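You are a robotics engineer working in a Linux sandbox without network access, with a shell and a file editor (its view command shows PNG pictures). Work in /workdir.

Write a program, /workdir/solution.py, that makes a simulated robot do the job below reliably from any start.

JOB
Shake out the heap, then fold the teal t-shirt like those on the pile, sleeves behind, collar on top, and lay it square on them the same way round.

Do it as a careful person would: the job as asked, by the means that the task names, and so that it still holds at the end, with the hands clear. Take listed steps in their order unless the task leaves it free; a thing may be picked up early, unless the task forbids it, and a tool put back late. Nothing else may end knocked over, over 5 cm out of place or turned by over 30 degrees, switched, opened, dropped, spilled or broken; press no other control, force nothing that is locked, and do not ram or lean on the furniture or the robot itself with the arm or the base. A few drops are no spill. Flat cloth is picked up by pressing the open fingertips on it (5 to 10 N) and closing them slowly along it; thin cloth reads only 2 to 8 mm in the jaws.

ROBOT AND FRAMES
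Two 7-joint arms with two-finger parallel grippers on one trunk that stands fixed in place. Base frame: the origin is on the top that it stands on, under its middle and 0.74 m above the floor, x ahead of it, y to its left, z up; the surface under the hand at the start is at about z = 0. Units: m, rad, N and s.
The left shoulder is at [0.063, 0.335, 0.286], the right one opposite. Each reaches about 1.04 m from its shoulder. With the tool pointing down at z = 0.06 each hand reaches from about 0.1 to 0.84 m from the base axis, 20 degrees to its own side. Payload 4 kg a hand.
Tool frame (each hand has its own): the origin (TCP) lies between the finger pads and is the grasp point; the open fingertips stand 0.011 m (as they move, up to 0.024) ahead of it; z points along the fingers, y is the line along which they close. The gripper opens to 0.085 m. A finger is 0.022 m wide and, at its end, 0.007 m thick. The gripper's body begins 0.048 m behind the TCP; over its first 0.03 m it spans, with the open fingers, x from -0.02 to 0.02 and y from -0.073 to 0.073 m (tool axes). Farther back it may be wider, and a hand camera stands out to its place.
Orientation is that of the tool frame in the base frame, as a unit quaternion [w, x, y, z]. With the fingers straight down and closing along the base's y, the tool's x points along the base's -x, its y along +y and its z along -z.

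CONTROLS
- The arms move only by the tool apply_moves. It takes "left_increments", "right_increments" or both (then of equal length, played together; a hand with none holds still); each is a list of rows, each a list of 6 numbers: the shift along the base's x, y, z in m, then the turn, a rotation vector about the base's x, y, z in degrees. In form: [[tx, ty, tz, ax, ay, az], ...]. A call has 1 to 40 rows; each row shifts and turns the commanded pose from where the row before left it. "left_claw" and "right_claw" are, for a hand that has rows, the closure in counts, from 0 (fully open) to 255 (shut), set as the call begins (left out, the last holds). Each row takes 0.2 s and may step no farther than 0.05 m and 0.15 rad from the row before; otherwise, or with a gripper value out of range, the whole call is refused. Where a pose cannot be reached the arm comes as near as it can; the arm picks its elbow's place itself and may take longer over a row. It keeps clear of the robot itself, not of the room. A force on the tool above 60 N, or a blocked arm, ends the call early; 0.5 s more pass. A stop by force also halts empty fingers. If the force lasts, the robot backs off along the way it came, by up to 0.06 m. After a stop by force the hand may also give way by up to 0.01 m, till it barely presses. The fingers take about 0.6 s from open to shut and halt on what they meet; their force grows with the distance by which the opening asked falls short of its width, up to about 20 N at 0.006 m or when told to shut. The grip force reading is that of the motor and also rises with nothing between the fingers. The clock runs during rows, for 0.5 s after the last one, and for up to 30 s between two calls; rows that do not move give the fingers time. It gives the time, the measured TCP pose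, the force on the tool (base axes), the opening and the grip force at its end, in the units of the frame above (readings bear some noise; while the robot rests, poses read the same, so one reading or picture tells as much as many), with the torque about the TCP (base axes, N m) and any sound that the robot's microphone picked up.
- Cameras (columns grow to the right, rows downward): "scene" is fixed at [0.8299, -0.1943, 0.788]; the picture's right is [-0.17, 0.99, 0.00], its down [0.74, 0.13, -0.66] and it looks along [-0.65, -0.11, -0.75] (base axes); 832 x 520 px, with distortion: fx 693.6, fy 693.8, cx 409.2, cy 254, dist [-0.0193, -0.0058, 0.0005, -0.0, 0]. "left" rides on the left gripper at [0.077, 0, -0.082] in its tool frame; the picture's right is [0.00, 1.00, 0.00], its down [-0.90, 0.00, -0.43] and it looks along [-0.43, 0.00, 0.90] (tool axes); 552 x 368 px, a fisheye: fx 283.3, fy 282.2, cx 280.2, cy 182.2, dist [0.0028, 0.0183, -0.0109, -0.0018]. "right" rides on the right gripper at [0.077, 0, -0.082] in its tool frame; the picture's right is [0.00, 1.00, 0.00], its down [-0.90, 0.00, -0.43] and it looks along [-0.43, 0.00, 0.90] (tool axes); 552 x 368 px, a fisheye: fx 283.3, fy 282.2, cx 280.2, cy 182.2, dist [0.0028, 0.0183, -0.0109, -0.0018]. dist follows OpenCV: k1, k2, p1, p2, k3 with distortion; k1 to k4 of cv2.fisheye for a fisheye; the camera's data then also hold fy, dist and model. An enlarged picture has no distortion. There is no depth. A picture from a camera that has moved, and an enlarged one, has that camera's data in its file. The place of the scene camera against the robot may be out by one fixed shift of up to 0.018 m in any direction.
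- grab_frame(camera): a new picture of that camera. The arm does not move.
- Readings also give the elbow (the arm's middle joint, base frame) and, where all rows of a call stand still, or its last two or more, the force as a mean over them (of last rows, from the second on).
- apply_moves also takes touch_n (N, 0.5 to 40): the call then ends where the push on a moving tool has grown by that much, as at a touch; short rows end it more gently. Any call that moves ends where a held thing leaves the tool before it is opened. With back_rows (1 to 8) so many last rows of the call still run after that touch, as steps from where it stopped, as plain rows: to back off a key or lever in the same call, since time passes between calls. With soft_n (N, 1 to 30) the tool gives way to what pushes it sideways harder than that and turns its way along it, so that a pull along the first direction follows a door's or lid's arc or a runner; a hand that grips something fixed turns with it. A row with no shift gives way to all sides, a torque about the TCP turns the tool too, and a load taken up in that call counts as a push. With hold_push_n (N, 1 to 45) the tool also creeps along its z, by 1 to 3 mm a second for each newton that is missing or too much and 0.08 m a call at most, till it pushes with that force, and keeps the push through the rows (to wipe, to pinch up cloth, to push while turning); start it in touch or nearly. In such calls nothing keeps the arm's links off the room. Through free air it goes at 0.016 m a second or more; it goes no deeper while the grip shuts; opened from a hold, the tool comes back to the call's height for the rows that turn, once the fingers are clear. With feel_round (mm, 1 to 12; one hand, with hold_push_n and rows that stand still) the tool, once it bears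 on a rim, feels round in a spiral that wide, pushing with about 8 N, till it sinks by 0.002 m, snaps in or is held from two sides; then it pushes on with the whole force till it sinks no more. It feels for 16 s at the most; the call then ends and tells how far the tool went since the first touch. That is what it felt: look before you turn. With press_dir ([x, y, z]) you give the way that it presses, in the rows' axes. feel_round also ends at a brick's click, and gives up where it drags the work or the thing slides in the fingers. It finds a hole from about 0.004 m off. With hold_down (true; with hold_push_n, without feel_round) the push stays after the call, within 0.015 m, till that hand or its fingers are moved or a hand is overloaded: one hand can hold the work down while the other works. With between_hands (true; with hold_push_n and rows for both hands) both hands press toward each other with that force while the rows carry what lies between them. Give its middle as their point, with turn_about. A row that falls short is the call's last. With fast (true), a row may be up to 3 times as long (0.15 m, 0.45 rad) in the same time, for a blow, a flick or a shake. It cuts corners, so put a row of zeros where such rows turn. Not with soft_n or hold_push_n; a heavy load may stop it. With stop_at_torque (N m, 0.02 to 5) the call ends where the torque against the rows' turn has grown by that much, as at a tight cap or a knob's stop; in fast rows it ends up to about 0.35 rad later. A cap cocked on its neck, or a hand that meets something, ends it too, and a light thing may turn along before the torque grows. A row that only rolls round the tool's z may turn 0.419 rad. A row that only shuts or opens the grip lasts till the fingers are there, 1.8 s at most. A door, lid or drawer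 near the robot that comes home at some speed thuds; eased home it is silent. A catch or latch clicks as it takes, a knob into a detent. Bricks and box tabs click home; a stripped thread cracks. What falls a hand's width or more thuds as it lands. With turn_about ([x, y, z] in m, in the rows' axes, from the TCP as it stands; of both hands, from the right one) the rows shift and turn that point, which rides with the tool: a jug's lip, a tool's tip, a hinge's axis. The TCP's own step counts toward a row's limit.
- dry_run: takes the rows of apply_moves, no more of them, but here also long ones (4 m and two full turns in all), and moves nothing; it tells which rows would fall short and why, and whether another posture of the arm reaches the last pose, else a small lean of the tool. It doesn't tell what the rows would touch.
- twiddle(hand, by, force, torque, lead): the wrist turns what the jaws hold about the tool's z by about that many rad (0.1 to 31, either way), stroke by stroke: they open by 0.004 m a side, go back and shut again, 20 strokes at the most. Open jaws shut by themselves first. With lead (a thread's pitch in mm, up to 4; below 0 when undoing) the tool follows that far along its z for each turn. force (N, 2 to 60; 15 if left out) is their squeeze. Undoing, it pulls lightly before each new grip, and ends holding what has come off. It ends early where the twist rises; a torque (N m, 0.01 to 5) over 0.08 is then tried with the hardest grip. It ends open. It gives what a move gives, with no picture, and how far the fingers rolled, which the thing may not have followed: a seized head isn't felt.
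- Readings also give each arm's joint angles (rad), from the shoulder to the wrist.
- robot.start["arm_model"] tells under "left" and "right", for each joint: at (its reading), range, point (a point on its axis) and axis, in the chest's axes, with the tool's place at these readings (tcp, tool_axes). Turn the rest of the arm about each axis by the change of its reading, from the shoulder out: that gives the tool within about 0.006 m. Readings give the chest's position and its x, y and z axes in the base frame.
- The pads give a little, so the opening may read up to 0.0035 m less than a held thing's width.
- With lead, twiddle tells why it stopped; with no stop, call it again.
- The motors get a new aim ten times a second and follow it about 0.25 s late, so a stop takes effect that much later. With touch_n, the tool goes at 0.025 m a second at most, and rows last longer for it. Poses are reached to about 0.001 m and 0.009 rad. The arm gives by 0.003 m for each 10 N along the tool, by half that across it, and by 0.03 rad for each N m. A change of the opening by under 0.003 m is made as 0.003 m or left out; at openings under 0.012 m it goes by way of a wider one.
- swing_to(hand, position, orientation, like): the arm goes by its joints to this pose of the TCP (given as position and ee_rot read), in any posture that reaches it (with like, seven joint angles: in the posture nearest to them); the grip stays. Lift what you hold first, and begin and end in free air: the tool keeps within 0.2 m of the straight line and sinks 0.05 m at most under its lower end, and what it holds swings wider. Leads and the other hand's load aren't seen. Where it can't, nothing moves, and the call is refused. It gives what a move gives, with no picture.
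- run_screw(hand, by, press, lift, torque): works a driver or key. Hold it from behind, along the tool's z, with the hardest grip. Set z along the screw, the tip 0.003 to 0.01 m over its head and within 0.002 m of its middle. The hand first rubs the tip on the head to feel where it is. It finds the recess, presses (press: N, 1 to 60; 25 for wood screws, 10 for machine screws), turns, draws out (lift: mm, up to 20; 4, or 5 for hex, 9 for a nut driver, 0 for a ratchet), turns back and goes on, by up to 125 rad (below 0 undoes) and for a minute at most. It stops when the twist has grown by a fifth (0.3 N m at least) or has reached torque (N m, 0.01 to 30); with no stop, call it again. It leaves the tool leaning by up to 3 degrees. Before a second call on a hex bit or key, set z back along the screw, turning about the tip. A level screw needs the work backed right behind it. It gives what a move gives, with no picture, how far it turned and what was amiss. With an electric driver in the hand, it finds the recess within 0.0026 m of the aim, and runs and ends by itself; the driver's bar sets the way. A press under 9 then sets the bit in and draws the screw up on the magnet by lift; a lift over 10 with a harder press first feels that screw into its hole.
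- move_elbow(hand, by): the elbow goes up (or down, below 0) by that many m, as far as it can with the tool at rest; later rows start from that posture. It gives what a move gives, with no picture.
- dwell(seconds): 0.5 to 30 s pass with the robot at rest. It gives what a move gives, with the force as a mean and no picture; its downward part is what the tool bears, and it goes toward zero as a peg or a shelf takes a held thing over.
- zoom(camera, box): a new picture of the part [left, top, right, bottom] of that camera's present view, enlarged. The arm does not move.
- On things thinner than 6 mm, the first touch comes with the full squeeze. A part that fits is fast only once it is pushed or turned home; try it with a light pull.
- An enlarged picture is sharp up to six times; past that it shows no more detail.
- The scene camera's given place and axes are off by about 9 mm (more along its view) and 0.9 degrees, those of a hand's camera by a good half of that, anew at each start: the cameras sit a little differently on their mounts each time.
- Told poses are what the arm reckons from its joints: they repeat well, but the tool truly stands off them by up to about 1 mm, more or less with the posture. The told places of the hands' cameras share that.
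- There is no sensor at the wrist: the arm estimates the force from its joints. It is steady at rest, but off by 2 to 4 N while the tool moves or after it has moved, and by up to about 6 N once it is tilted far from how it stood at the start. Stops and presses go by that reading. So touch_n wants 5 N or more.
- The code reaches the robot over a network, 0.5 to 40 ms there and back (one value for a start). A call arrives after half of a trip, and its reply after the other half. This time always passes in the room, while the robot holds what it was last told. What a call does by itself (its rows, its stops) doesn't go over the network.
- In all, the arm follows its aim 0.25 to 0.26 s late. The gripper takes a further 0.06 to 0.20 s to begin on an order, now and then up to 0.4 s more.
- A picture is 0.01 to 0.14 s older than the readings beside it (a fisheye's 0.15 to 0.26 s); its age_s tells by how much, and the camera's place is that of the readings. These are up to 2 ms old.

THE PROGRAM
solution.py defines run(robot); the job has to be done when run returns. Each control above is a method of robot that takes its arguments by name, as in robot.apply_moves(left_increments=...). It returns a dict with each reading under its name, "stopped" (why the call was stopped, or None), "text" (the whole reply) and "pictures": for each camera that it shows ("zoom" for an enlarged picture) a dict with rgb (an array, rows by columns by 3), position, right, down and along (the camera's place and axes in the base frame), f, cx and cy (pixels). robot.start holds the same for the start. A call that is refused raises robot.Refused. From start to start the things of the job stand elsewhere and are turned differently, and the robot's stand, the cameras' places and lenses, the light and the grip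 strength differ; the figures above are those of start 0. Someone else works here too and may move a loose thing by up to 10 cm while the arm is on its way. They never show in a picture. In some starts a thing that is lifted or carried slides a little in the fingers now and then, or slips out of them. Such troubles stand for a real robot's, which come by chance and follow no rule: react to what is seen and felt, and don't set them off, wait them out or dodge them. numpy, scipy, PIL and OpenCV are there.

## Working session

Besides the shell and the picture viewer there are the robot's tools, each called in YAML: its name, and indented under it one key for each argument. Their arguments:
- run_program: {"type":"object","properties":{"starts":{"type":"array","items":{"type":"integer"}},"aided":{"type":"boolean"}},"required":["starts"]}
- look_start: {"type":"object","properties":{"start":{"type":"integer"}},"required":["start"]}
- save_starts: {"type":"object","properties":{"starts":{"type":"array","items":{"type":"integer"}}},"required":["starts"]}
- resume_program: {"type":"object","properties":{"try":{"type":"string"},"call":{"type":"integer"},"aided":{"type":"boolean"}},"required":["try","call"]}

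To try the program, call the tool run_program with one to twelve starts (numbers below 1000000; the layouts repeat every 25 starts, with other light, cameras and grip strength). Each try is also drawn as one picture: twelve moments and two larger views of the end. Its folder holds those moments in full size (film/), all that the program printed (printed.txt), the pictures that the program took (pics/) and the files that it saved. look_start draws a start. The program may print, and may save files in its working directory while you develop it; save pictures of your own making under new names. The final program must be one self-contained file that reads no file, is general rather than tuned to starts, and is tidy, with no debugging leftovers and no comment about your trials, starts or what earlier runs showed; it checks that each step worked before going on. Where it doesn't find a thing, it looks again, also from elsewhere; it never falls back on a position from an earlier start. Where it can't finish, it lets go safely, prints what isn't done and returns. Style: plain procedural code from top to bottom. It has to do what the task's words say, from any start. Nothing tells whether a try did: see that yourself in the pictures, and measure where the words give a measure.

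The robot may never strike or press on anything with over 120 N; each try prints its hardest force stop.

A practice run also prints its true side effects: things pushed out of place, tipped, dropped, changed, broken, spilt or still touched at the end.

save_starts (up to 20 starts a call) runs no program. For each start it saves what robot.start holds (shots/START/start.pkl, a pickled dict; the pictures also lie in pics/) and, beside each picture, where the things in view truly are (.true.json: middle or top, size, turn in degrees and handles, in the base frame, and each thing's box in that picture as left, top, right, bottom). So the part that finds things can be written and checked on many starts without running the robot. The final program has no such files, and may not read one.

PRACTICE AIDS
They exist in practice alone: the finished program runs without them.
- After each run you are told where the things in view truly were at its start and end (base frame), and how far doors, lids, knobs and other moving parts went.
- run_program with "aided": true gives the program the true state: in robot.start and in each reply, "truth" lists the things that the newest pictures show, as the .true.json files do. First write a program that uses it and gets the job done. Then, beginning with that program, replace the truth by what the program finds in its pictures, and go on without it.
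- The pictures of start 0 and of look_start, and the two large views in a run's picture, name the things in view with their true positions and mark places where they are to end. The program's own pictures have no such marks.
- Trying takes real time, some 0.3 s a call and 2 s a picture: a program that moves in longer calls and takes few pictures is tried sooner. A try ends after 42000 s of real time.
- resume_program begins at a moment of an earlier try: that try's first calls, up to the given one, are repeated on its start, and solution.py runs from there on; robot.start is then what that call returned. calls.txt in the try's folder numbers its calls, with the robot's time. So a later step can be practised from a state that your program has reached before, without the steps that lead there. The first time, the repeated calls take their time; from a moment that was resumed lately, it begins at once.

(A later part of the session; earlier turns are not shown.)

```bash
cd /workdir/src; cat c_job.py
```

```text
# ---------------------------------------------------------------- looking about

def look_down(y, height=0.46, x=0.355):
    """A picture from the right hand, high over the table, with the left arm out of the way."""
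    move({"left": [parked("left") if y > -0.25 else at(0.38, 0.1, 0.3, -45)],
          "right": [at(x, y, height, 0, lean=130 * (0.45 - x), firm=3)]}, 0.5, dict.fromkeys(HANDS, OPEN))
    return take_picture("right")


def look_beside(x, y):
    """The same from over a place beside the pile, or from as near to it as the hand can get."""
    x, y = np.clip((x, y), *rig["over"])
    return look_down(y, x=x)


def measure_pile(height):
    """Measure the pile from straight above, looking along the table until it shows."""
    last = [rig["pile"]["middle"][1]] if "pile" in rig else []
    for y in last + rig["scan"]:
        pile = find_pile(look_down(y, 0.42), height)
        if pile and abs(pile["middle"][1] - y) > 0.05:
            pile = find_pile(look_down(min(pile["middle"][1], max(rig["scan"])), 0.42), height)
        if pile:
            rig["pile"] = pile
            return
    raise RuntimeError("no pile of folded shirts is in sight")


def face_the_work():
    """Bring both arms to the side of the trunk where the work lies, and set the work frame."""
    if not rig["behind"]:
        swing_to_point("left", parked("left"))
        swing_to_point("right", at(0.4, -0.2, 0.4, 0))
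        return
    set_work_frame(180)
    for hand in HANDS[::-1]:
        now = np.array(rig["reply"][hand + "_joint angles"])
        for joints in OVER_THE_TOP[np.abs(OVER_THE_TOP - now)[:, :4].sum(1).argmin():]:
            swing_to_joints(hand, np.r_[joints[:6], joints[6] * np.sign(now[6])])
    measure_pile(0.04)
    pile = rig["pile"]
    set_work_frame(180 + pile["yaw"], TRUNK_PLACE)
    pile["middle"] = axes(pile["yaw"]) @ pile["middle"] + TRUNK_PLACE


def survey():
    """Find the pile and its height, true up the right camera, and find the table's edge."""
    face_the_work()
    for _ in range(3):
        measure_pile(0.04)
        pictures = [take_picture("right")]
        for yaw, lean, back, z in ((-30, 0, -0.03, 0.16), (60, 45, 0.16, 0.2), (150, 15, 0.0, 0.38)):
            move({"right": [at(*(rig["pile"]["print"].mean(0) - back * axes(yaw)[0]), z, yaw, lean, 3)]})
            pictures.append(take_picture("right"))
        pictures.append(look_beside(0.355, -0.32))
        height = true_up_camera(pictures, 0.04)
        pile = height and find_pile(pictures[0], height)
        if pile:
            rig["pile"] = pile
            rig["edge"] = find_table_edge(pictures[-1])
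            return
    raise RuntimeError("the views of the pile don't agree")


def see_shirt(picture):
    """Plan view and patch of the shirt beside the pile; the patch is None where there is none."""
    pile = find_pile(picture, rig["pile"]["top"])
    if pile and pile["width"] < rig["pile"]["width"] + 0.05:
        shift = (pile["print"] - rig["pile"]["print"]).mean(0)
        if 0.015 < np.linalg.norm(shift) < 0.15:
            rig["pile"].update(middle=rig["pile"]["middle"] + shift, near=rig["pile"]["near"] + shift[1],
                               print=pile["print"])
    view = plan_view(picture, 0.004)
    patches = teal_patches(view, beside_pile())
    return view, patches[0] if patches else None


def look_at_heap():
    """A picture from right over the heap, where its height doesn't shift its outline."""
    picture = look_beside(0.355, -0.32)
    patch = see_shirt(picture)[1]
    if patch is not None:
        over = np.clip(0.85 * PLAN[patch > 0].mean(0) + 0.15 * where("right")[:2], *rig["over"])
        if np.linalg.norm(over - where("right")[:2]) > 0.043:
            return look_beside(*over)
    return picture


# ---------------------------------------------------------------- shaking out

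def pick_up(x, y, yaw, height=0.0):
    """Take the shirt with the lead hand, or with the other where that doesn't reach."""
    beyond = y < -0.27 if rig["behind"] else y < -0.36
    hand = OTHER[rig["lead"]] if beyond else rig["lead"]
    yaw = near_angle(yaw, outward(hand, (x, y)), 180)
    from_mast = np.subtract((x, y), to_work([-0.1, 0, 0])[:2])
    if np.linalg.norm(from_mast) < 0.17:
        yaw = bearing(from_mast)
    move({hand: [at(x, y, 0.25, yaw)], OTHER[hand]: [parked(OTHER[hand])]}, 0.5)
    pinch({hand: (x, y, yaw)}, 0.075, height + 0.002)


def lay_down(hand):
    """Lay the shirt that a hand holds along the table with the held end last; gives where that lies."""
    start, end = ((0.5, -0.28), (0.44, -0.1)) if rig["behind"] else ((0.45, -0.6), (0.4, -0.17))
    if hand == rig["lead"]:
        start = rig["shake"]
    x, y, z, yaw = where(hand)[:4]
    move({hand: [at(x, y, max(z, 0.3), yaw), at(*start, 0.8, outward(hand, start), 50),
                 at(*start, 0.4, outward(hand, start)), at(*end, 0.02, outward(hand, end))],
          OTHER[hand]: [parked(OTHER[hand])]}, 0.3)
    let_go([hand])
    return end


def shake():
    """Lift the shirt clear of the table with the lead hand, and shake it till it hangs out."""
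    hand, top = rig["lead"], rig["shake"]
    x, y, z, yaw = where(hand)[:4]
    halfway = max((x + top[0]) / 2, top[0] - 0.1), max((y + top[1]) / 2, top[1] - 0.03)
    move({hand: [at(x, max(y, halfway[1] - 0.05), max(z, 0.2), yaw), at(*halfway, max(z, 0.55), outward(hand, halfway)),
                 at(*top, 0.88, outward(hand, top), 70)], OTHER[hand]: [parked(OTHER[hand])]}, 0.35)
    jerk = np.array([0, 0, 0.1, 0, 0, 0])
    play({hand: [-jerk, 0 * jerk, jerk, 0 * jerk] * 3}, fast=True)


def take_lowest_corner():
    """Trail the hanging shirt on the table and pinch its end with the other hand; gives the free span."""
    hand, other, landing = rig["lead"], OTHER[rig["lead"]], np.array(rig["landing"])
    near = rig["pile"]["near"]
    hold, lean = ((0.29, near - 0.08), 10) if rig["behind"] else ((0.38, min(near - 0.03, -0.06)), 40)
    way = unit(landing - hold)
    watching = at(0.62, -0.3, 0.28, -30, lean=-20) if rig["behind"] else at(0.38, hold[1] - 0.47, 0.28, -90, lean=-20)
    move({hand: [at(*landing, 0.8, outward(hand, landing), 75)]}, 0.3)
    untwist([hand], 0.5)
    lowered = landing if rig["behind"] else (landing + hold) / 2
    for z in (0.6, 0.45, 0.3):
        yaw = outward(hand, hold)
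        move({hand: [at(*lowered, z + 0.02, yaw, 40), at(*hold, z, yaw, lean)],
              other: [parked(other), watching]}, 0.24, {other: OPEN})
        patches = teal_patches(plan_view(take_picture(other), 0.008), beside_pile())
        if not patches:
            continue
        rim = outline(patches[0])
        tip = rim[np.argmax(rim @ way)]
        trail = (tip - hold) @ way
        if trail > 0.11:
            x, y, yaw = grip_on_tip(patches[0], tip)
            yaw = bearing(way) + np.clip(near_angle(yaw - bearing(way), 0, 180), 0 if rig["behind"] else -40, 40)
            pinch({other: (x, y, yaw)}, 0.065, 0.001)
            return min(z + trail - 0.08, 0.72)
    raise RuntimeError("no end of the shirt trails on the table")


def spread_ahead(span):
    """Ways that lower the stretched shirt beyond the table's edge and draw it in flat."""
    edge = rig["edge"]
    left = min(rig["pile"]["near"] - 0.04, -0.1, span / 2 - 0.42)
    right = max(left - span, -0.82)
    path = [(edge - 0.07, 0.55), (edge + 0.11, 0.5), (edge + 0.11, 0.23), (edge - 0.07, 0.08)]
    ways = {}
    for hand, y, end in (("left", left, (0.14, left)), ("right", right, (0.05 + max(right + 0.72, 0), max(right, -0.735)))):
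        now = where(hand)
        first = at(0.43, (now[1] + y) / 2, max(now[2], 0.3), -80)
        ways[hand] = [first] + [at(x, y, z, -85) for x, z in path] + [at(end[0] + 0.03, y, 0.06, -85), at(*end, 0.02, -85)]
    return ways


P = {"step": 0.03, "turn": 0, "inset": 0.01, "sweep": 0.035, "shoulder": 0.148, "twist": 20}


def spread_behind(span):
    """Ways that lay the shoulders of the stretched shirt down from above, between the mast and the pile,
    and lead its hem round the foot of the left arm."""
    y = rig["pile"]["near"] - 0.085
    right = [(0.42, 0.6), (0.49, 0.56), (0.52, 0.52), (0.44, 0.41), (0.31, 0.24), (0.17, 0.12)] + [(0.04, 0.02)] * 2
    left = [at(*((x, y) + span * axes(-71)[0]), z, -10) for x, z in right[1:4]]
    round_foot = [(42, 0.47, 10), (88, 0.44, 30), (118, 0.33, 45), (140, 0.08, 50)]
    left += [at(*(rig["shoulder"]["left"][:2] + 0.2 * axes(angle)[0]), z, yaw) for angle, z, yaw in round_foot]
    return {"right": [at(x, y, z, 100 - 100 * z, 30 * x) for x, z in right], "left": [at(0.58, -0.3, 0.3, -10)] + left}


def shake_out():
    """Shake the shirt that the lead hand holds, and spread it on the table by two opposite corners."""
    shake()
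    span = take_lowest_corner()
    ways = spread_behind(span) if rig["behind"] else spread_ahead(span)
    move({hand: way[:3] for hand, way in ways.items()}, 0.3)
    move({hand: way[3:] for hand, way in ways.items()}, 0.245)
    let_go(HANDS, 0.05)


# ---------------------------------------------------------------- folding

def fold_in_half(shoulders, length):
    """Hang the shirt by its shoulders, lay its lower half down going out and the rest on it coming back.
    Where the table has no room for it, it is laid partly across the pile."""
    pile = rig["pile"]
    span = np.clip(np.linalg.norm(np.subtract(shoulders["left"], shoulders["right"])[:2]), 0.38 + 1.8 * (P["shoulder"] - 0.148), 0.42)
    side = {hand: SIDE[hand] * SIDE[rig["lead"]] for hand in HANDS}
    if rig["behind"]:
        middle, fold = pile["near"] + 0.06, pile["middle"][0] + pile["length"] / 2
        floor, flip = {"left": P["turn"], "right": pile["top"]}, {"left": -1, "right": 1}
    else:
        middle, fold = np.clip(pile["near"] - 0.33, -0.47, -0.39), rig["edge"] - 0.028
        floor, flip = dict.fromkeys(HANDS, 0), dict.fromkeys(HANDS, 1)
    upper = length - 0.059 - 0.39 * (P["shoulder"] - 0.148) + 0.01 - P["inset"]
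    lower = SHIRT_LENGTH - length
    y = {hand: middle + side[hand] * span / 2 for hand in HANDS}

    def tilt(hand, x):
        round_mast = rig["behind"] and hand == "left"
        return np.interp(x, (0.2, 0.57), (55, -15)) if round_mast else -25

    def hanging(*path):
        return {hand: [at(x, y[hand] + aside, floor[hand] + z + (P["step"] - P["turn"]) * (z > 0.5 and hand == "left" and rig["behind"]), -90 * flip[hand], flip[hand] * side[hand] * SLOPE, 3,
                          tilt(hand, x) * flip[hand]) for x, aside, z in path] for hand in HANDS}

    def lying(*path):
        return {hand: [at(x, y[hand], floor[hand] + z, -90 * flip[hand] - side[hand] * SLOPE, firm=firm)
                       for x, z, firm in path] for hand in HANDS}

    spots = {hand: (*spot[:2], spot[2] + 90 - 90 * flip[hand]) for hand, spot in shoulders.items()}
    pinch(spots, 0.04)
    ways = hanging((0.42, -0.06, 0.64) if rig["behind"] else (0.3, 0.03, 0.6), (fold - lower - 0.04, 0.03, 0.62))
    move({hand: [at(spot[0], spot[1] + 0.08 * rig["behind"], 0.2, spot[2])] + ways[hand] for hand, spot in spots.items()}, 0.3)
    set_jaws(dict.fromkeys(HANDS, 0))
    move(hanging((fold - lower + 0.12, 0.02, 0.53), (fold + 0.03, 0, upper + 0.03)), 0.2)
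    move(lying((fold - upper + 0.06, 0.06, 3), (fold - upper - 0.006, 0.012 if rig["behind"] else 0.006, 30)), 0.2)
    if P["sweep"]:
        set_jaws(dict.fromkeys(HANDS, 0.035))
        move(lying((fold - upper - 0.015, 0.018, 30), (fold - upper - 0.006 - P["sweep"], 0.02, 3)), 0.08)
    let_go(HANDS, 0.035)


def fold_onto_pile(half):
    """Lift the shirt along the side fold that is next to the left arm, so that this side hangs behind it, and
    lay it on the pile: the other sleeve and side first, then the front over them."""
    pile, sign = rig["pile"], SIDE[rig["lead"]]
    side = (pile["width"] + EASE) / 2
    ridge = SIDE_GAP / 2
    front = 2 * side - ridge
    hem = SHIRT_LENGTH - half["length"]
    from_fold = {"left": -0.025, "right": 0.022 - min(hem, half["length"] - 0.035)}
    spots = {hand: (*(half["fold"] + np.array([from_fold[hand], sign * side]) @ axes(half["yaw"])), half["yaw"])
             for hand in HANDS}
    pinch(spots, SIDE_GAP, 0.002)
    fold = (pile["length"] + half["length"]) / 4 - EASE / 2
    twist = {"left": 0, "right": P["twist"] * sign}     # keeps the overhanging collar from curling back

    def both(*path):
        return {hand: [at(*(pile["middle"] + np.array([fold + from_fold[hand], sign * across]) @ axes(pile["yaw"])),
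                          pile["top"] + z, pile["yaw"] + twist[hand] * (z > 0.1), firm=firm)
                       for across, z, firm in path] for hand in HANDS}

    ways = both((0.185 - side, front + 0.23, 1))
    move({hand: [at(x, y - sign * 0.05, 0.2, yaw + twist[hand]), at(x, y, 0.52, yaw + twist[hand])] + ways[hand]
          for hand, (x, y, yaw) in spots.items()}, 0.24)
    set_jaws(dict.fromkeys(HANDS, 0))
    move(both((0.08 - side, front + 0.12, 1), (-0.052 - side, front + 0.046, 1)), 0.18)
    move(both((-0.042 - side, front + 0.02, 1), (side - ridge - 0.052, 0.06, 3), (side - ridge + 0.003, 0.014, 30)), 0.18)
    set_jaws(dict.fromkeys(HANDS, 0.03))
    move(both((side + 0.01, 0.03, 3)), 0.1)
    let_go(HANDS, 0.03)


def lies_square():
    """Whether the pile, with the shirt on it, has kept its outline and shows the print in its place."""
    pile = rig["pile"]
    now = find_pile(look_down(pile["middle"][1], 0.42), pile["top"] + 0.01)
    if now is None:
        return False
    shift = np.abs(axes(pile["yaw"]) @ (now["middle"] - pile["middle"]))
    overhang = shift + np.array([now["length"] - pile["length"], now["width"] - pile["width"]]) / 2
    return overhang.max() < 0.02 and np.abs(now["print"] - pile["print"]).max() < 0.025


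def take_off_pile(tries):
    """Pinch the shirt where it lies on the pile, at another place each time."""
    pile = rig["pile"]
    place = np.array([(-0.145, 0.08), (0, 0), (0.09, 0.07), (0, -0.08)][tries % 4])
    pick_up(*(pile["middle"] + place @ axes(pile["yaw"])), pile["yaw"], pile["top"])


# ---------------------------------------------------------------- the job

def next_step(job):
    """See how things stand and do the step that follows from it; gives True when the job is done."""
    lead, other = rig["lead"], OTHER[rig["lead"]]
    if holds(lead):
        if holds(other):
            let_go([other])
        job["state"] = "heap"
        shake_out()
        job["state"] = "spread"
        return False
    if holds(other):
        job["state"] = "heap"
        pick_up(*lay_down(other), -90)
        return False

    picture = look_at_heap() if job["state"] == "heap" else look_beside(0.43, -0.39)
    view, patch = see_shirt(picture)
    if patch is None:
        job["searches"] += 1
        take_off_pile(job["searches"] - 1)
        return False

    length = rig["pile"]["length"] + EASE
    if job["state"] == "halved" and job["failures"] < 2:
        half = find_overhang(picture) if rig["behind"] else find_half_fold(view, patch)
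        if half and abs(half["length"] - length) < P.get("slack", 0.02) and abs(half["skew"]) < 0.1:
            if not rig["behind"]:
                measure_pile(rig["pile"]["top"])
            fold_onto_pile(half)
            job["state"] = "heap"
            return lies_square()
    if job["state"] == "spread" and job["failures"] < 2:
        shoulders = find_shoulders(view, patch)
        if shoulders:
            fold_in_half(shoulders, length)
            job["state"] = "halved"
            return False

    # The tip that hung lowest in a spread shirt is a corner, and sooner or later the sleeve that brings it back up.
    face = -1 if find_print(view, patch) is None else 1
    toward = {"heap": (-0.03, 0.015), "spread": (0.5, 0), "halved": (0, 0.3 * face)}[job["state"]]
    tip = find_tip(patch, toward)
    if tip is None:
        raise RuntimeError("no part of the shirt lies within reach")
    pick_up(*grip_on_tip(patch, tip, 0.042 + 0.03 * job["failures"]))
    return False


def stand_clear():
    """Put down on the table whatever is still held, and take both hands up and away."""
    troubles = RuntimeError, rig["robot"].Refused
    for hand in HANDS:
        with suppress(*troubles):
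            if holds(hand):
                let_go([OTHER[hand]])
                lay_down(hand)
    with suppress(*troubles):
        let_go(HANDS, OPEN)
    with suppress(*troubles):
        move({hand: [parked(hand)] for hand in HANDS})


def run(robot):
    arm = robot.start["arm_model"]["left"]
    chain = np.vstack([np.array(arm["point"])[1::2], arm["tcp"]])
    behind = work_is_behind(robot.start["pictures"]["scene"])
    rig.clear()
    rig.update(BEHIND if behind else AHEAD, behind=behind, robot=robot, reply=robot.start, aim={}, shoulder={},
               mount=dict.fromkeys(HANDS, np.zeros(6)), links=np.linalg.norm(np.diff(chain, axis=0), axis=1))
    set_work_frame(0)
    job = {"state": "heap", "searches": 0, "failures": 0, "knocks": 0}
    done = False
    for _ in range(STEPS):
        try:
            if "edge" not in rig:
                survey()
            done, job["failures"] = next_step(job), 0
        except (RuntimeError, robot.Refused) as trouble:
            print("A step failed:", trouble)
            job["failures"] += 1
            job["knocks"] += "force" in str(trouble)
        if done or job["failures"] > 5 or job["knocks"] > ("edge" in rig):
            break
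    if "edge" in rig:
        stand_clear()
    print("The shirt lies folded on the pile." if done else "Not done: the shirt does not lie neatly folded on the pile.")
```

```bash
cd /workdir/src; cat wrap.py; cat x2.py; ls ../dev ../runs | head -80
```

```text
# ======================= dev wrapper =======================
import os, time, pickle, inspect
np.set_printoptions(precision=3, suppress=True, linewidth=220, legacy="1.25")
_run = run
D = dict(n=0, calls=0, t0=time.time(), limit=1e9)
class Stop(Exception): pass
def log(*a):
    with open("log.txt", "a") as f: _print(*a, file=f)
_print = print
def print(*a):
    log("PRINT", *a); D["prints"] = D.get("prints", 0) + 1
    if D["prints"] <= 3: _print(*a)
def short(v):
    if isinstance(v, dict): return {k: short(x) for k, x in v.items()} if "rgb" not in v else "pic"
    if isinstance(v, np.ndarray): return np.round(v, 4).tolist() if v.size < 20 else "arr"
    if isinstance(v, (list, tuple)): return [short(x) for x in v]
    if isinstance(v, (float, np.floating)): return round(float(v), 4)
    return v
class Proxy:
    def __init__(s, r):
        s.r = r; s.Refused = r.Refused; s.start = r.start
        if "arm_model" not in s.start:
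            z = pickle.load(open("/workdir/shots/0/start.pkl", "rb")); s.start = {**z, **s.start}
    def __getattr__(s, name):
        def f(**k):
            try: r = getattr(s.r, name)(**k)
            except s.Refused as e:
                log("   !! refused", name, e); raise
            D["calls"] += 1
            with open("trace.pkl", "ab") as o: pickle.dump((name, k, {x: r[x] for x in r if x not in ("pictures", "truth")}), o)
            who = [x.function for x in inspect.stack(0)[1:] if x.function not in ("play", "follow", "move", "f", "g", "take_picture", "look_beside")][:2]
            if name == "grab_frame":
                D["n"] += 1; cam = k["camera"]; tag = f"p{D['n']:03d}_{cam}_{D.pop('tag', None) or who[-1]}"
                p = r["pictures"][cam]; p = dict(p, hand=cam, mount=rig["mount"].get(cam), position=to_work(p["position"]), **{n: np.array(p[n]) @ rig["work"] for n in ("right", "down", "along")})
                p["rig"] = {n: v for n, v in rig.items() if n not in ("robot", "reply")}
                T = [dict(t, **{n: np.round(to_work(np.c_[t[n], np.zeros(len(t[n]))] if np.shape(t[n])[-1] == 2 else t[n]), 3).tolist() for n in ("own_corners", "neck", "centre", "corners") if n in t}, **({"yaw": (t["yaw"] - bearing(rig["work"][:, 0])) % 180} if t.get("yaw") is not None else {})) for t in r.get("truth") or []]
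                pickle.dump((p, T), open(tag + ".pkl", "wb"))
                log("  ", tag, "call", D["calls"])
            else:
                log(f"[{time.time()-D['t0']:.0f}s t={r['t']:.1f} c{D['calls']}] {'' if name == 'apply_moves' else name} {'<'.join(who)}", *[f"| {h[0]} {to_work(r[h+'_position'])} F{np.round(r[h+'_ft_force']).astype(int)} g{r[h+'_finger_gap']*1000:.1f}/{r[h+'_gripper_force']:.0f} q{np.round(r[h+'_joint angles'],1)}" for h in HANDS])
                if r["stopped"]: log("   !! stopped", r["stopped"])
                for key in r:
                    if "reach" in key or "sound" in key or "slid" in key: log("   !!", key, r[key])
                if r["t"] > D["limit"]: raise Stop()
            return r
        return f
def traced(name):
    fn = globals()[name]
    def g(*a, **k):
        r = fn(*a, **k); log("  ->", name, short(r)); return r
    globals()[name] = g
def snap(tag, *cams):
    for c in cams: D["tag"] = tag; rig["robot"].grab_frame(camera=c)
def run(robot):
    D["start"] = int(os.getcwd().split("start")[-1].split("_")[0])
    for n in ("find_pile", "true_up_camera", "find_table_edge", "find_tip", "grip_on_tip", "find_shoulders", "find_half_fold", "find_overhang", "take_lowest_corner", "lies_square"):
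        if n in globals(): traced(n)
    try:
        experiment(Proxy(robot))
    except Stop:
        print("dev time limit")
    log("mount", rig["mount"]["right"])
def experiment(robot):
    global move, find_shoulders, find_overhang, pick_up, lies_square
    D["limit"] = 250
    k = D["start"] // 25 % 3; lay = D["start"] % 25
    _move, _sh, _ov, _pick, _sq = move, find_shoulders, find_overhang, pick_up, lies_square
    seen = {}
    def count(name):
        seen[name] = seen.get(name, 0) + 1
        return seen[name]
    j = (2, 3, 6, 18).index(lay)
    P.update([{}, {"step": 0}, {"step": 0.015, "turn": 0.015}][k])
    P.update([{}, {"inset": 0.005, "sweep": 0}, {"inset": 0.005}, {"inset": 0.007, "shoulder": 0.125}][(j + k) % 4])
    P.update(twist=[20, 10][j % 2])
    log("P", P)
    def move(ways, speed=0.45, gaps=None):
        _move(ways, speed, gaps)
        who = inspect.stack(0)[1].function
        if who in ("fold_in_half", "fold_onto_pile"): snap(who + str(count(who)), "right", *(["left"] if who == "fold_in_half" else []))
    def find_shoulders(*a):
        r = _sh(*a)
        if r is None: raise Stop()
        return r
    def find_overhang(*a):
        r = _ov(*a)
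        if not r: raise Stop()
        if abs(r["length"] - rig["pile"]["length"] - EASE) > 0.019: log("BLIND"); P["slack"] = 0.06
        return r
    def lies_square(): _sq(); return True
    _run(robot)
../dev:
bias.py
both.py
e1.py
e2.py
e3.py
e4.py
e5.py
emu.py
fin.py
fuzz.py
geo.py
half.py
ikfit.py
kin0.py
l0.py
l1.py
l2.py
lamp.py
leans.py
lg.sh
lib0.py
m5.py
m6.py
m7.py
mock.py
mock2.py
mont.py
names.py
off.py
optchk.py
plan1.py
raw.py
rev.py
seq.py
src_010
src_017
sum.sh
top.py
trip.py
tv.py

../runs:
004_start0
005_start0
005_start1
005_start4
006_start0
006_start1
006_start10
006_start4
006_start5
006_start7
006_start8
006_start9
007_start0
007_start1
007_start4
007_start5
008_start0
009_start5
010_start107
010_start108
010_start109
010_start112
010_start135
010_start136
010_start138
010_start141
010_start164
010_start165
010_start167
010_start171
011_start108
011_start109
012_start108
012_start109
013_start107
013_start108
013_start112
```

```bash
cd /workdir/dev; cat fin.py both.py names.py mock2.py; ls ../runs | tail -14; ls ../runs/024_start602
```

```text
import sys,glob; sys.path.insert(0,'/workdir/dev')
from top import *
ims=[]
for d in sorted(sum([glob.glob('/workdir/runs/'+a+'*') for a in sys.argv[1:]],[])):
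    f=sorted(glob.glob(d+'/p*lies_square.pkl'))
    if not f: continue
    p,T=pickle.load(open(f[-1],'rb')); y=0.12
    if T:
        s=[t for t in T if 'neck' in t][0]; P=max([t for t in T if 'size' in t and 'folded' in t['name']],key=lambda t:t['centre'][2]); y=P['centre'][1]
        R=RZ(P['yaw']-90)[:2,:2]; loc=lambda q:(np.array(q)[...,:2]-P['centre'][:2])@R
        print(d[-12:],'top',s['top_z'],'neck',loc(s['neck']),'corners',loc(s['corners']).ravel(),'hem',loc(s['own_corners'][:2]).ravel())
    ims.append(top(f[-1],(0.13,0.61,y-0.19,y+0.19),0.05,0.00125))
sheet(ims,6)
import sys,glob,shutil; sys.path.insert(0,'/workdir/dev')
from top import *
ims=[]
for d in sorted(sum([glob.glob('/workdir/runs/'+a+'*') for a in sys.argv[1:]],[])):
    f=sorted(glob.glob(d+'/p*lies_square.pkl')); h=sorted(glob.glob(d+'/p*next_step.pkl'))
    if not f: continue
    p,T=pickle.load(open(f[-1],'rb')); g=p['rig']; y=g['pile']['middle'][1]; x=g['pile']['middle'][0]
    box=(x-0.24,x+0.22,y-0.44,y+0.26) if g['behind'] else (0.12,0.58,-0.76,-0.06)
    ims.append(np.hstack([top(h[-1],box,0.03 if g['behind'] else 0.004,0.0018),top(f[-1],(x-0.24,x+0.22,y-0.2,y+0.2),0.055,0.0018)]))
sheet(ims,3)
import sys, dis, builtins, importlib.util, types, ast
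p=sys.argv[1] if len(sys.argv)>1 else '/workdir/solution.py'
sp=importlib.util.spec_from_file_location('s',p); m=importlib.util.module_from_spec(sp); sp.loader.exec_module(m)
used=set()
def walk(c):
    for i in dis.get_instructions(c):
        if i.opname in('LOAD_GLOBAL','LOAD_NAME'):
            used.add(i.argval)
            if not hasattr(m,i.argval) and not hasattr(builtins,i.argval): print('UNDEFINED',i.argval,'in',c.co_name)
    for k in c.co_consts:
        if isinstance(k,types.CodeType): walk(k)
src=open(p).read(); walk(compile(src,p,'exec'))
print('unused:',[n for n in vars(m) if n not in used and not n.startswith('__') and n!='run'])
import inspect
for n in ast.walk(ast.parse(src)):
    if isinstance(n,ast.Call) and isinstance(n.func,ast.Name) and isinstance(getattr(m,n.func.id,None),types.FunctionType) and not any(isinstance(a,ast.Starred) for a in n.args) and all(k.arg for k in n.keywords):
        try: inspect.signature(getattr(m,n.func.id)).bind(*n.args,**{k.arg:0 for k in n.keywords})
        except TypeError as e: print('BAD CALL',n.func.id,n.lineno,e)
"""kinematic mock with the true room: wall, mast, joint limits"""
import inspect, sys, os, pickle, importlib.util, numpy as np, cv2, traceback
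from scipy.spatial.transform import Rotation as Rot
sys.path.insert(0,'/workdir/dev')
import emu
from ikfit import step
from mock import load
np.set_printoptions(precision=2,suppress=True,linewidth=220,legacy='1.25')
H=emu.HANDS
MAST=np.vstack([np.linspace([-.022,0,.13,.02],[-.155,0,.68,.025],20),np.linspace([.03,0,.13,.022],[-.12,0,.13,.022],6),[[0,0,.04,.045],[-.15,0,.76,.035],[-.115,.04,.83,.065],[-.115,-.04,.83,.065]]])
LAMP=np.vstack([np.linspace([.078,-.235,1.25,.035],[.078,.372,1.25,.035],30),np.linspace([-.26,-.155,1.26,.02],[.078,-.155,1.26,.02],15),np.linspace([-.26,.292,1.26,.02],[.078,.292,1.26,.02],15),np.linspace([.09,-1.05,1.25,.035],[.09,-1.6,1.25,.035],20)])
class Robot:
    class Refused(Exception): pass
    def __init__(s,start=0,quiet=False):
        s.start=pickle.load(open(f'/workdir/shots/{start}/start.pkl','rb')); emu.set_arms(s.start); s.turned=start%25 in(2,3,6,18)
        s.q={h:np.array(s.start[h+'_joint angles'],float) for h in H}; s.cmd={h:emu.fk(h,s.q[h])[:2] for h in H}; s.t=0; s.gap={h:0.085 for h in H}; s.n=0; s.quiet=quiet; s.bad=[]
    def T(s,p): return p[...,:3]@emu.RZ(135)+[0.2,-0.4,0] if s.turned else p[...,:3]
    def read(s):
        r={'t':s.t,'stopped':None,'text':'','pictures':{}}
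        for h in H:
            p,R=emu.fk(h,s.q[h])[:2]; q=Rot.from_matrix(R).as_quat()
            r.update({h+'_position':list(p),h+'_ee_rot':[q[3],*q[:3]],h+'_ft_force':[0,0,0],h+'_finger_gap':s.gap[h],h+'_gripper_force':0,h+'_joint angles':list(s.q[h])})
        return r
    def begin(s): s.m=dict(lamp=9,gap=9,wall=9,ml=9,mr=9,ll=9,lr=9); s.j={}
    def check(s):
        b={h:emu.balls(h,s.q[h]) for h in H}; m=s.m
        m['gap']=min(m['gap'],emu.gapof(*b.values()))
        for h in H:
            m['wall']=min(m['wall'],(s.T(b[h])[:,0]-b[h][:,3]).min()+0.26); m['m'+h[0]]=min(m['m'+h[0]],emu.gapof(b[h],MAST))
            m['lamp']=min(m['lamp'],emu.gapof(np.c_[s.T(b[h]),b[h][:,3]],LAMP))
            lo,hi=emu.S['arm'][h]['range'].T; room=np.minimum(hi-s.q[h],s.q[h]-lo)
            if room.min()<m['l'+h[0]]: m['l'+h[0]]=room.min(); s.j[h]=room.argmin()+1
    def end(s,what):
        s.n+=1; m=s.m; who=[x.function for x in inspect.stack(0) if x.function not in ('end','apply_moves','play','follow','move','swing_to','swing','swing_to_point','swing_to_joints')][0]
        bad=m['lamp']<0.04 or m['gap']<0.015 or m['wall']<0.03 or min(m['ml'],m['mr'])<0.012 or min(m['ll'],m['lr'])<-0.02 or 'BAD' in what
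        line=f"{s.n:3d} t={s.t:5.1f} {who[:12]:12s} {what} gap {m['gap']:.2f} wall {m['wall']:.2f} lamp {m['lamp']:.2f} mast {m['ml']:.3f} {m['mr']:.3f} lim j{s.j['left']} {m['ll']:.2f} j{s.j['right']} {m['lr']:.2f} "+' '.join(f"{s.T(s.cmd[h][0])} {np.degrees(np.arccos(-s.cmd[h][1][2,2].clip(-1,1))):.0f} {np.round(s.q[h],1)}" for h in H).replace('  ',' ').replace('[ ','[')+(' <<<<' if bad else '')
        if bad: s.bad.append(line)
        if not s.quiet and (bad or what not in('r 1',)): print(line)
        return s.read()
    def apply_moves(s,**k):
        n=max(len(k.get(h+'_increments',[])) for h in H); assert 1<=n<=40; f=3 if k.get('fast') else 1; s.begin()
        for h in H:
            if h+'_claw' in k: assert h+'_increments' in k; s.gap[h]=max(0.004,0.085*(1-k[h+'_claw']/255))
        for i in range(n):
            for h in H:
                if h+'_increments' not in k: continue
                r=np.array(k[h+'_increments'][i],float); assert np.linalg.norm(r[:3])<=0.05*f+1e-6 and np.radians(np.linalg.norm(r[3:]))<=0.15*f+1e-6,r
                p,R=s.cmd[h]; s.cmd[h]=(p+r[:3],cv2.Rodrigues(np.radians(r[3:]))[0]@R)
                s.q[h]=step(h,step(h,s.q[h],p+r[:3]/2,cv2.Rodrigues(np.radians(r[3:])/2)[0]@R,it=3),*s.cmd[h],it=3)
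            s.check()
        s.t+=0.2*n+0.5; return s.end(f'r{n:2d}')
    def swing_to(s,hand,position,orientation,like):
        o=orientation; a=s.cmd[hand][0]; s.cmd[hand]=(np.array(position),Rot.from_quat([*o[1:],o[0]]).as_matrix()); b=s.cmd[hand][0]
        q0=s.q[hand]; q1=step(hand,np.array(like),*s.cmd[hand],it=20); s.begin(); dev=0; sink=0
        for f in np.linspace(0,1,15):
            s.q[hand]=q0+f*(q1-q0); s.check(); p=emu.fk(hand,s.q[hand])[0]
            dev=max(dev,np.linalg.norm(np.linspace(a,b,50)-p,axis=1).min()); sink=max(sink,min(a[2],b[2])-p[2])
        s.t+=0.8+abs(q0-q1).max()/0.35
        return s.end(f'swing d{dev:.2f} off{abs(q1-like).max():.2f}'+(' BAD' if dev>0.19 or sink>0.045 else ''))
    def dwell(s,seconds): s.t+=seconds; return s.read()
def scenario(m,start,py,yaw,quiet=False,px=0.365):
    r=Robot(start,quiet); st=m.STEPS; m.STEPS=0; m.print=lambda *a:None; m.run(r); m.STEPS=st
    def W(p):
        p=np.r_[p[:2],0.]; return m.to_work((p-[0.2,-0.4,0])@emu.RZ(-135) if r.turned else p)[:2]
    r.W=W
    def fp(*a):
        mid=W([px,py]); y=m.bearing(W(np.array([px,py])+m.axes(yaw)[0])-mid)
        return dict(middle=mid,yaw=y,length=.347,width=.27,top=.038,near=mid[1]-.138,slant=90,print=mid+np.array([[.02,-.04],[.02,.04]])@m.axes(y))
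    m.find_pile=fp; m.true_up_camera=lambda *a:0.038; m.find_table_edge=lambda p:0.575; m.take_picture=lambda h:h; m.plan_view=lambda p,z:p
    return r
def blob(m,c,rad=0.04): return (np.linalg.norm(m.PLAN-c,axis=-1)<rad).astype(np.uint8)
if __name__=='__main__':
    m=load('/workdir/src/sol.py'); start,py,yaw=int(sys.argv[1]),float(sys.argv[2]),float(sys.argv[3]); r=scenario(m,start,py,yaw,len(sys.argv)>4)
    try:
        m.survey(); m.pick_up(*r.W([0.25,-0.234]),130)
        m.teal_patches=lambda *a:[blob(m,m.where('right')[:2]+[0.13,-0.05] if r.turned else m.where('left')[:2]+[0.04,-0.11])]
        m.shake_out(); m.look_beside(0.43,-0.39)
        m.fold_in_half({'right':(0.2,-0.085,-12),'left':(0.5,-0.35,-70)} if r.turned else {'left':(0.23,-0.145,-20),'right':(0.5,-0.44,-76)},0.357); m.look_beside(0.43,-0.39)
        m.fold_onto_pile(dict(fold=np.array([0.52,0.06 if r.turned else -0.4]),yaw=0,length=.357)); m.lies_square(); m.stand_clear()
    except RuntimeError as e: print('FAIL',e,[f'{f.name}:{f.lineno}' for f in traceback.extract_tb(e.__traceback__)][1:-2])
    if r.quiet: print(start,py,yaw,'t',round(r.t)); print(*r.bad,sep='\n')
023_start656
023_start668
024_start677
024_start678
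024_start681
024_start693
024_start702
024_start703
024_start706
024_start718
024_start727
024_start728
024_start731
024_start743ls: cannot access '../runs/024_start602': No such file or directory
```

```bash
cd /workdir/dev; cat top.py; python both.py 024; python fin.py 024 >/dev/null; python both.py 024; ls ../runs/024_start677
```

```text
import sys,pickle
sys.path.insert(0,'/workdir/dev')
from l1 import *
def top(f,box,z,res=0.001,truth=True):
    p,T=pickle.load(open(f,'rb'))
    im=ortho(p,*box,z=z,res=res)
    im=np.ascontiguousarray(np.clip(255*(im/255.)**0.75,0,255).astype(np.uint8))
    px=lambda q:(int(round((q[1]-box[2])/res)),int(round((q[0]-box[0])/res)))
    for x in np.arange(np.ceil(box[0]*10)/10,box[1],0.1):
        cv2.putText(im,'%.1f'%x,(2,px((x,0))[1]),0,0.4,(255,0,0))
        for y in np.arange(np.ceil(box[2]*10)/10,box[3],0.1):
            cv2.drawMarker(im,px((x,y)),(255,0,0),cv2.MARKER_CROSS,5); cv2.putText(im,'%.1f'%y,(px((0,y))[0],12),0,0.4,(255,0,0))
    for t in (T or []) if truth else []:
        if 'own_corners' in t:
            for i,q in enumerate(t['own_corners']+[t['neck']]): cv2.putText(im,'hhssn'[i],px(q),0,0.5,(255,255,0)); cv2.circle(im,px(q),2,(255,255,0),-1)
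        elif t['centre'][2]>0.02:
            R=RZ(t['yaw'])[:2,:2]
            c=[px(V(*t['centre'][:2])+R@V(a*t['size'][0]/2,b*t['size'][1]/2)) for a,b in((1,1),(1,-1),(-1,-1),(-1,1))]
            cv2.polylines(im,[np.array(c)],True,(255,0,255))
    cv2.putText(im,'/'.join(f.split('/')[-2:])[:-4],(30,im.shape[0]-6),0,0.45,(255,0,0))
    return im
def sheet(ims,cols,out='/workdir/pics/m.png'):
    h=max(i.shape[0] for i in ims); w=max(i.shape[1] for i in ims)
    W=np.zeros((h*((len(ims)+cols-1)//cols),w*cols,3),np.uint8)
    for n,i in enumerate(ims): W[n//cols*h:n//cols*h+i.shape[0],n%cols*w:n%cols*w+i.shape[1]]=i
    cv2.imwrite(out,W[...,::-1])
calls.txt
film.png
log.txt
p001_right_measure_pile.pkl
p002_right_measure_pile.pkl
p003_right_run.pkl
p004_right_run.pkl
p005_right_run.pkl
p006_right_run.pkl
p007_right_survey.pkl
p008_right_look_at_heap.pkl
p009_left_shake_out.pkl
p010_right_next_step.pkl
p011_right_fold_in_half1.pkl
p012_left_fold_in_half1.pkl
p013_right_fold_in_half2.pkl
p014_left_fold_in_half2.pkl
p015_right_fold_in_half3.pkl
p016_left_fold_in_half3.pkl
p017_right_fold_in_half4.pkl
p018_left_fold_in_half4.pkl
p019_right_next_step.pkl
p020_right_fold_onto_pile1.pkl
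p021_right_fold_onto_pile2.pkl
p022_right_fold_onto_pile3.pkl
p023_right_fold_onto_pile4.pkl
p024_right_lies_square.pkl
printed.txt
solution.py
trace.pkl
```

View /workdir/pics/m.png

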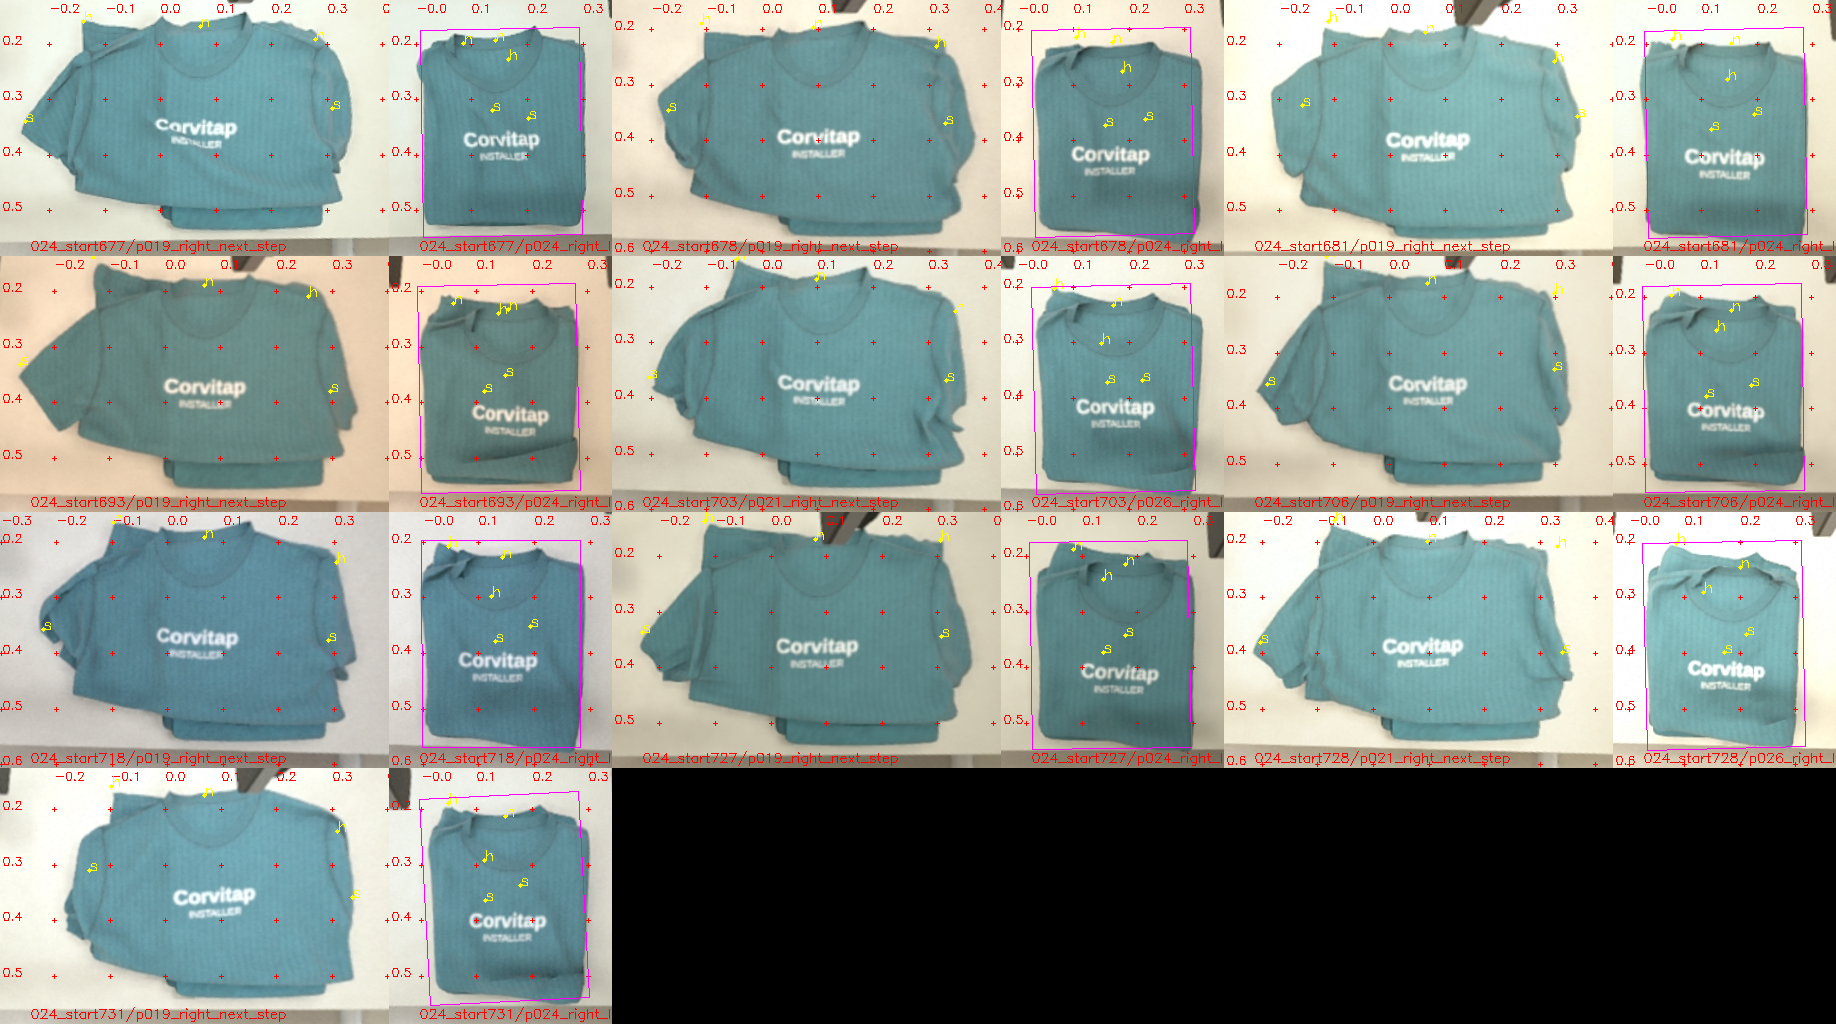

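```bash
cd /workdir/runs; grep -n -B4 -A4 "stopped" 024_start743/log.txt | cut -c1-260 | head -30; cat ../dev/lg.sh; grep -h "find_overhang\|lies_square\b.*[TF]" 024_*/log.txt | grep -- "->" | cut -c1-200
```

```text
85-[1333s t=134.5 c71]  pinch<fold_in_half | l [ 0.47  -0.346  0.026] F[ 3 -1 11] g14.5/2 q[ 0.  -0.8 -2.2  2.2 -1.1  0.7  0.4] | r [ 0.148 -0.101  0.026] F[ 2  1 10] g14.5/2 q[ 0.2 -0.7 -2.2  2.5 -1.2  0.6  0.8]
86-[1420s t=140.0 c72]  pinch<fold_in_half | l [ 0.472 -0.346  0.026] F[ 2 -2  9] g5.5/2 q[ 0.  -0.8 -2.2  2.2 -1.1  0.7  0.4] | r [ 0.148 -0.1    0.027] F[ 2  2 10] g6.1/3 q[ 0.2 -0.7 -2.2  2.4 -1.2  0.6  0.8]
87-[1431s t=140.7 c73]  set_jaws<pinch | l [ 0.472 -0.346  0.026] F[ 2 -2  9] g5.5/3 q[ 0.  -0.8 -2.2  2.2 -1.1  0.7  0.4] | r [ 0.148 -0.1    0.027] F[2 2 9] g6.1/3 q[ 0.2 -0.7 -2.2  2.4 -1.2  0.6  0.8]
88-[1453s t=142.0 c74]  fold_in_half<next_step | l [ 0.473 -0.307  0.124] F[1 1 0] g2.3/23 q[ 0.2 -0.7 -2.   2.  -0.8  1.   0.2] | r [ 0.148 -0.059  0.124] F[ 1  1 -3] g0.0/15 q[ 0.6 -0.5 -1.9  2.3 -0.7  0.9  0.2]
89:   !! stopped stopped in row 3 (right hand): the held thing left the tool; the commanded pose is now the measured one
90:PRINT A step failed: stopped in row 3 (right hand): the held thing left the tool; the commanded pose is now the measured one
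91-[1555s t=148.6 c75]  lay_down<next_step | l [ 0.44  -0.1    0.044] F[1 0 3] g2.3/23 q[-0.3 -1.1 -2.1  1.3 -1.   1.2  0.1] | r [0.212 0.194 0.324] F[ 0  2 -2] g0.0/15 q[ 0.7 -0.6 -2.   1.2 -0.6  1.6 -0. ]
92-[1570s t=149.7 c76]  set_jaws<let_go | l [ 0.441 -0.101  0.044] F[0 0 1] g40.3/0 q[-0.3 -1.1 -2.1  1.3 -1.   1.2  0.1] | r [0.212 0.194 0.323] F[ 0  2 -2] g0.0/15 q[ 0.7 -0.6 -2.   1.2 -0.6  1.6 -0. ]
93-[1584s t=151.5 c77]  let_go<lay_down | l [ 0.44  -0.1    0.174] F[1 1 2] g40.3/0 q[-0.3 -1.  -2.   1.2 -0.8  1.5  0. ] | r [0.212 0.194 0.324] F[ 0  2 -2] g0.0/15 q[ 0.7 -0.6 -2.   1.2 -0.6  1.6 -0. ]
94-[1586s t=153.6 c78]  pick_up<next_step | l [ 0.68  -0.439  0.323] F[ 0  0 -1] g40.3/0 q[ 1.  -0.4 -1.8  1.6 -0.4  1.5 -0. ] | r [ 0.44  -0.1    0.274] F[ 1 -1  0] g0.0/15 q[-0.  -0.9 -1.7  1.2 -0.9  1.7 -1.1]
#!/bin/bash
# compact log
grep -v "new keys" /workdir/runs/$1/log.txt | awk '{k=$0; sub(/^\[[^]]*\]/,"",k); gsub(/F\[[^]]*\]/,"",k); if (k!=p) print; p=k}' | sed -e 's/F\[[^]]*\] //g' -e 's/  */ /g' | cut -c1-${2:-260}
  -> find_overhang {'fold': [0.4899, 0.0711], 'yaw': -1.0475, 'length': 0.3275, 'skew': 0}
  -> lies_square True
  -> find_overhang {'fold': [0.5146, 0.1125], 'yaw': 2.1964, 'length': 0.3209, 'skew': 0}
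  -> lies_square True
  -> find_overhang {'fold': [0.4888, 0.091], 'yaw': 3.4496, 'length': 0.3165, 'skew': 0}
  -> lies_square False
  -> find_overhang {'fold': [0.4829, 0.0525], 'yaw': 0.8271, 'length': 0.3062, 'skew': 0}
  -> lies_square False
  -> find_overhang {'fold': [0.4965, 0.1098], 'yaw': -0.0259, 'length': 0.3119, 'skew': 0}
  -> lies_square True
  -> find_overhang {'fold': [0.4765, 0.0728], 'yaw': 0.7031, 'length': 0.3089, 'skew': 0}
  -> lies_square False
  -> find_overhang {'fold': [0.5035, 0.0699], 'yaw': -0.0392, 'length': 0.3187, 'skew': 0}
  -> lies_square True
  -> find_overhang {'fold': [0.4715, 0.0783], 'yaw': 2.4366, 'length': 0.3032, 'skew': 0}
  -> lies_square False
  -> find_overhang {'fold': [0.4955, 0.1034], 'yaw': 3.133, 'length': 0.2975, 'skew': 0}
  -> lies_square False
  -> find_overhang {'fold': [0.4812, 0.1017], 'yaw': 5.2426, 'length': 0.3183, 'skew': 0}
  -> lies_square False
```

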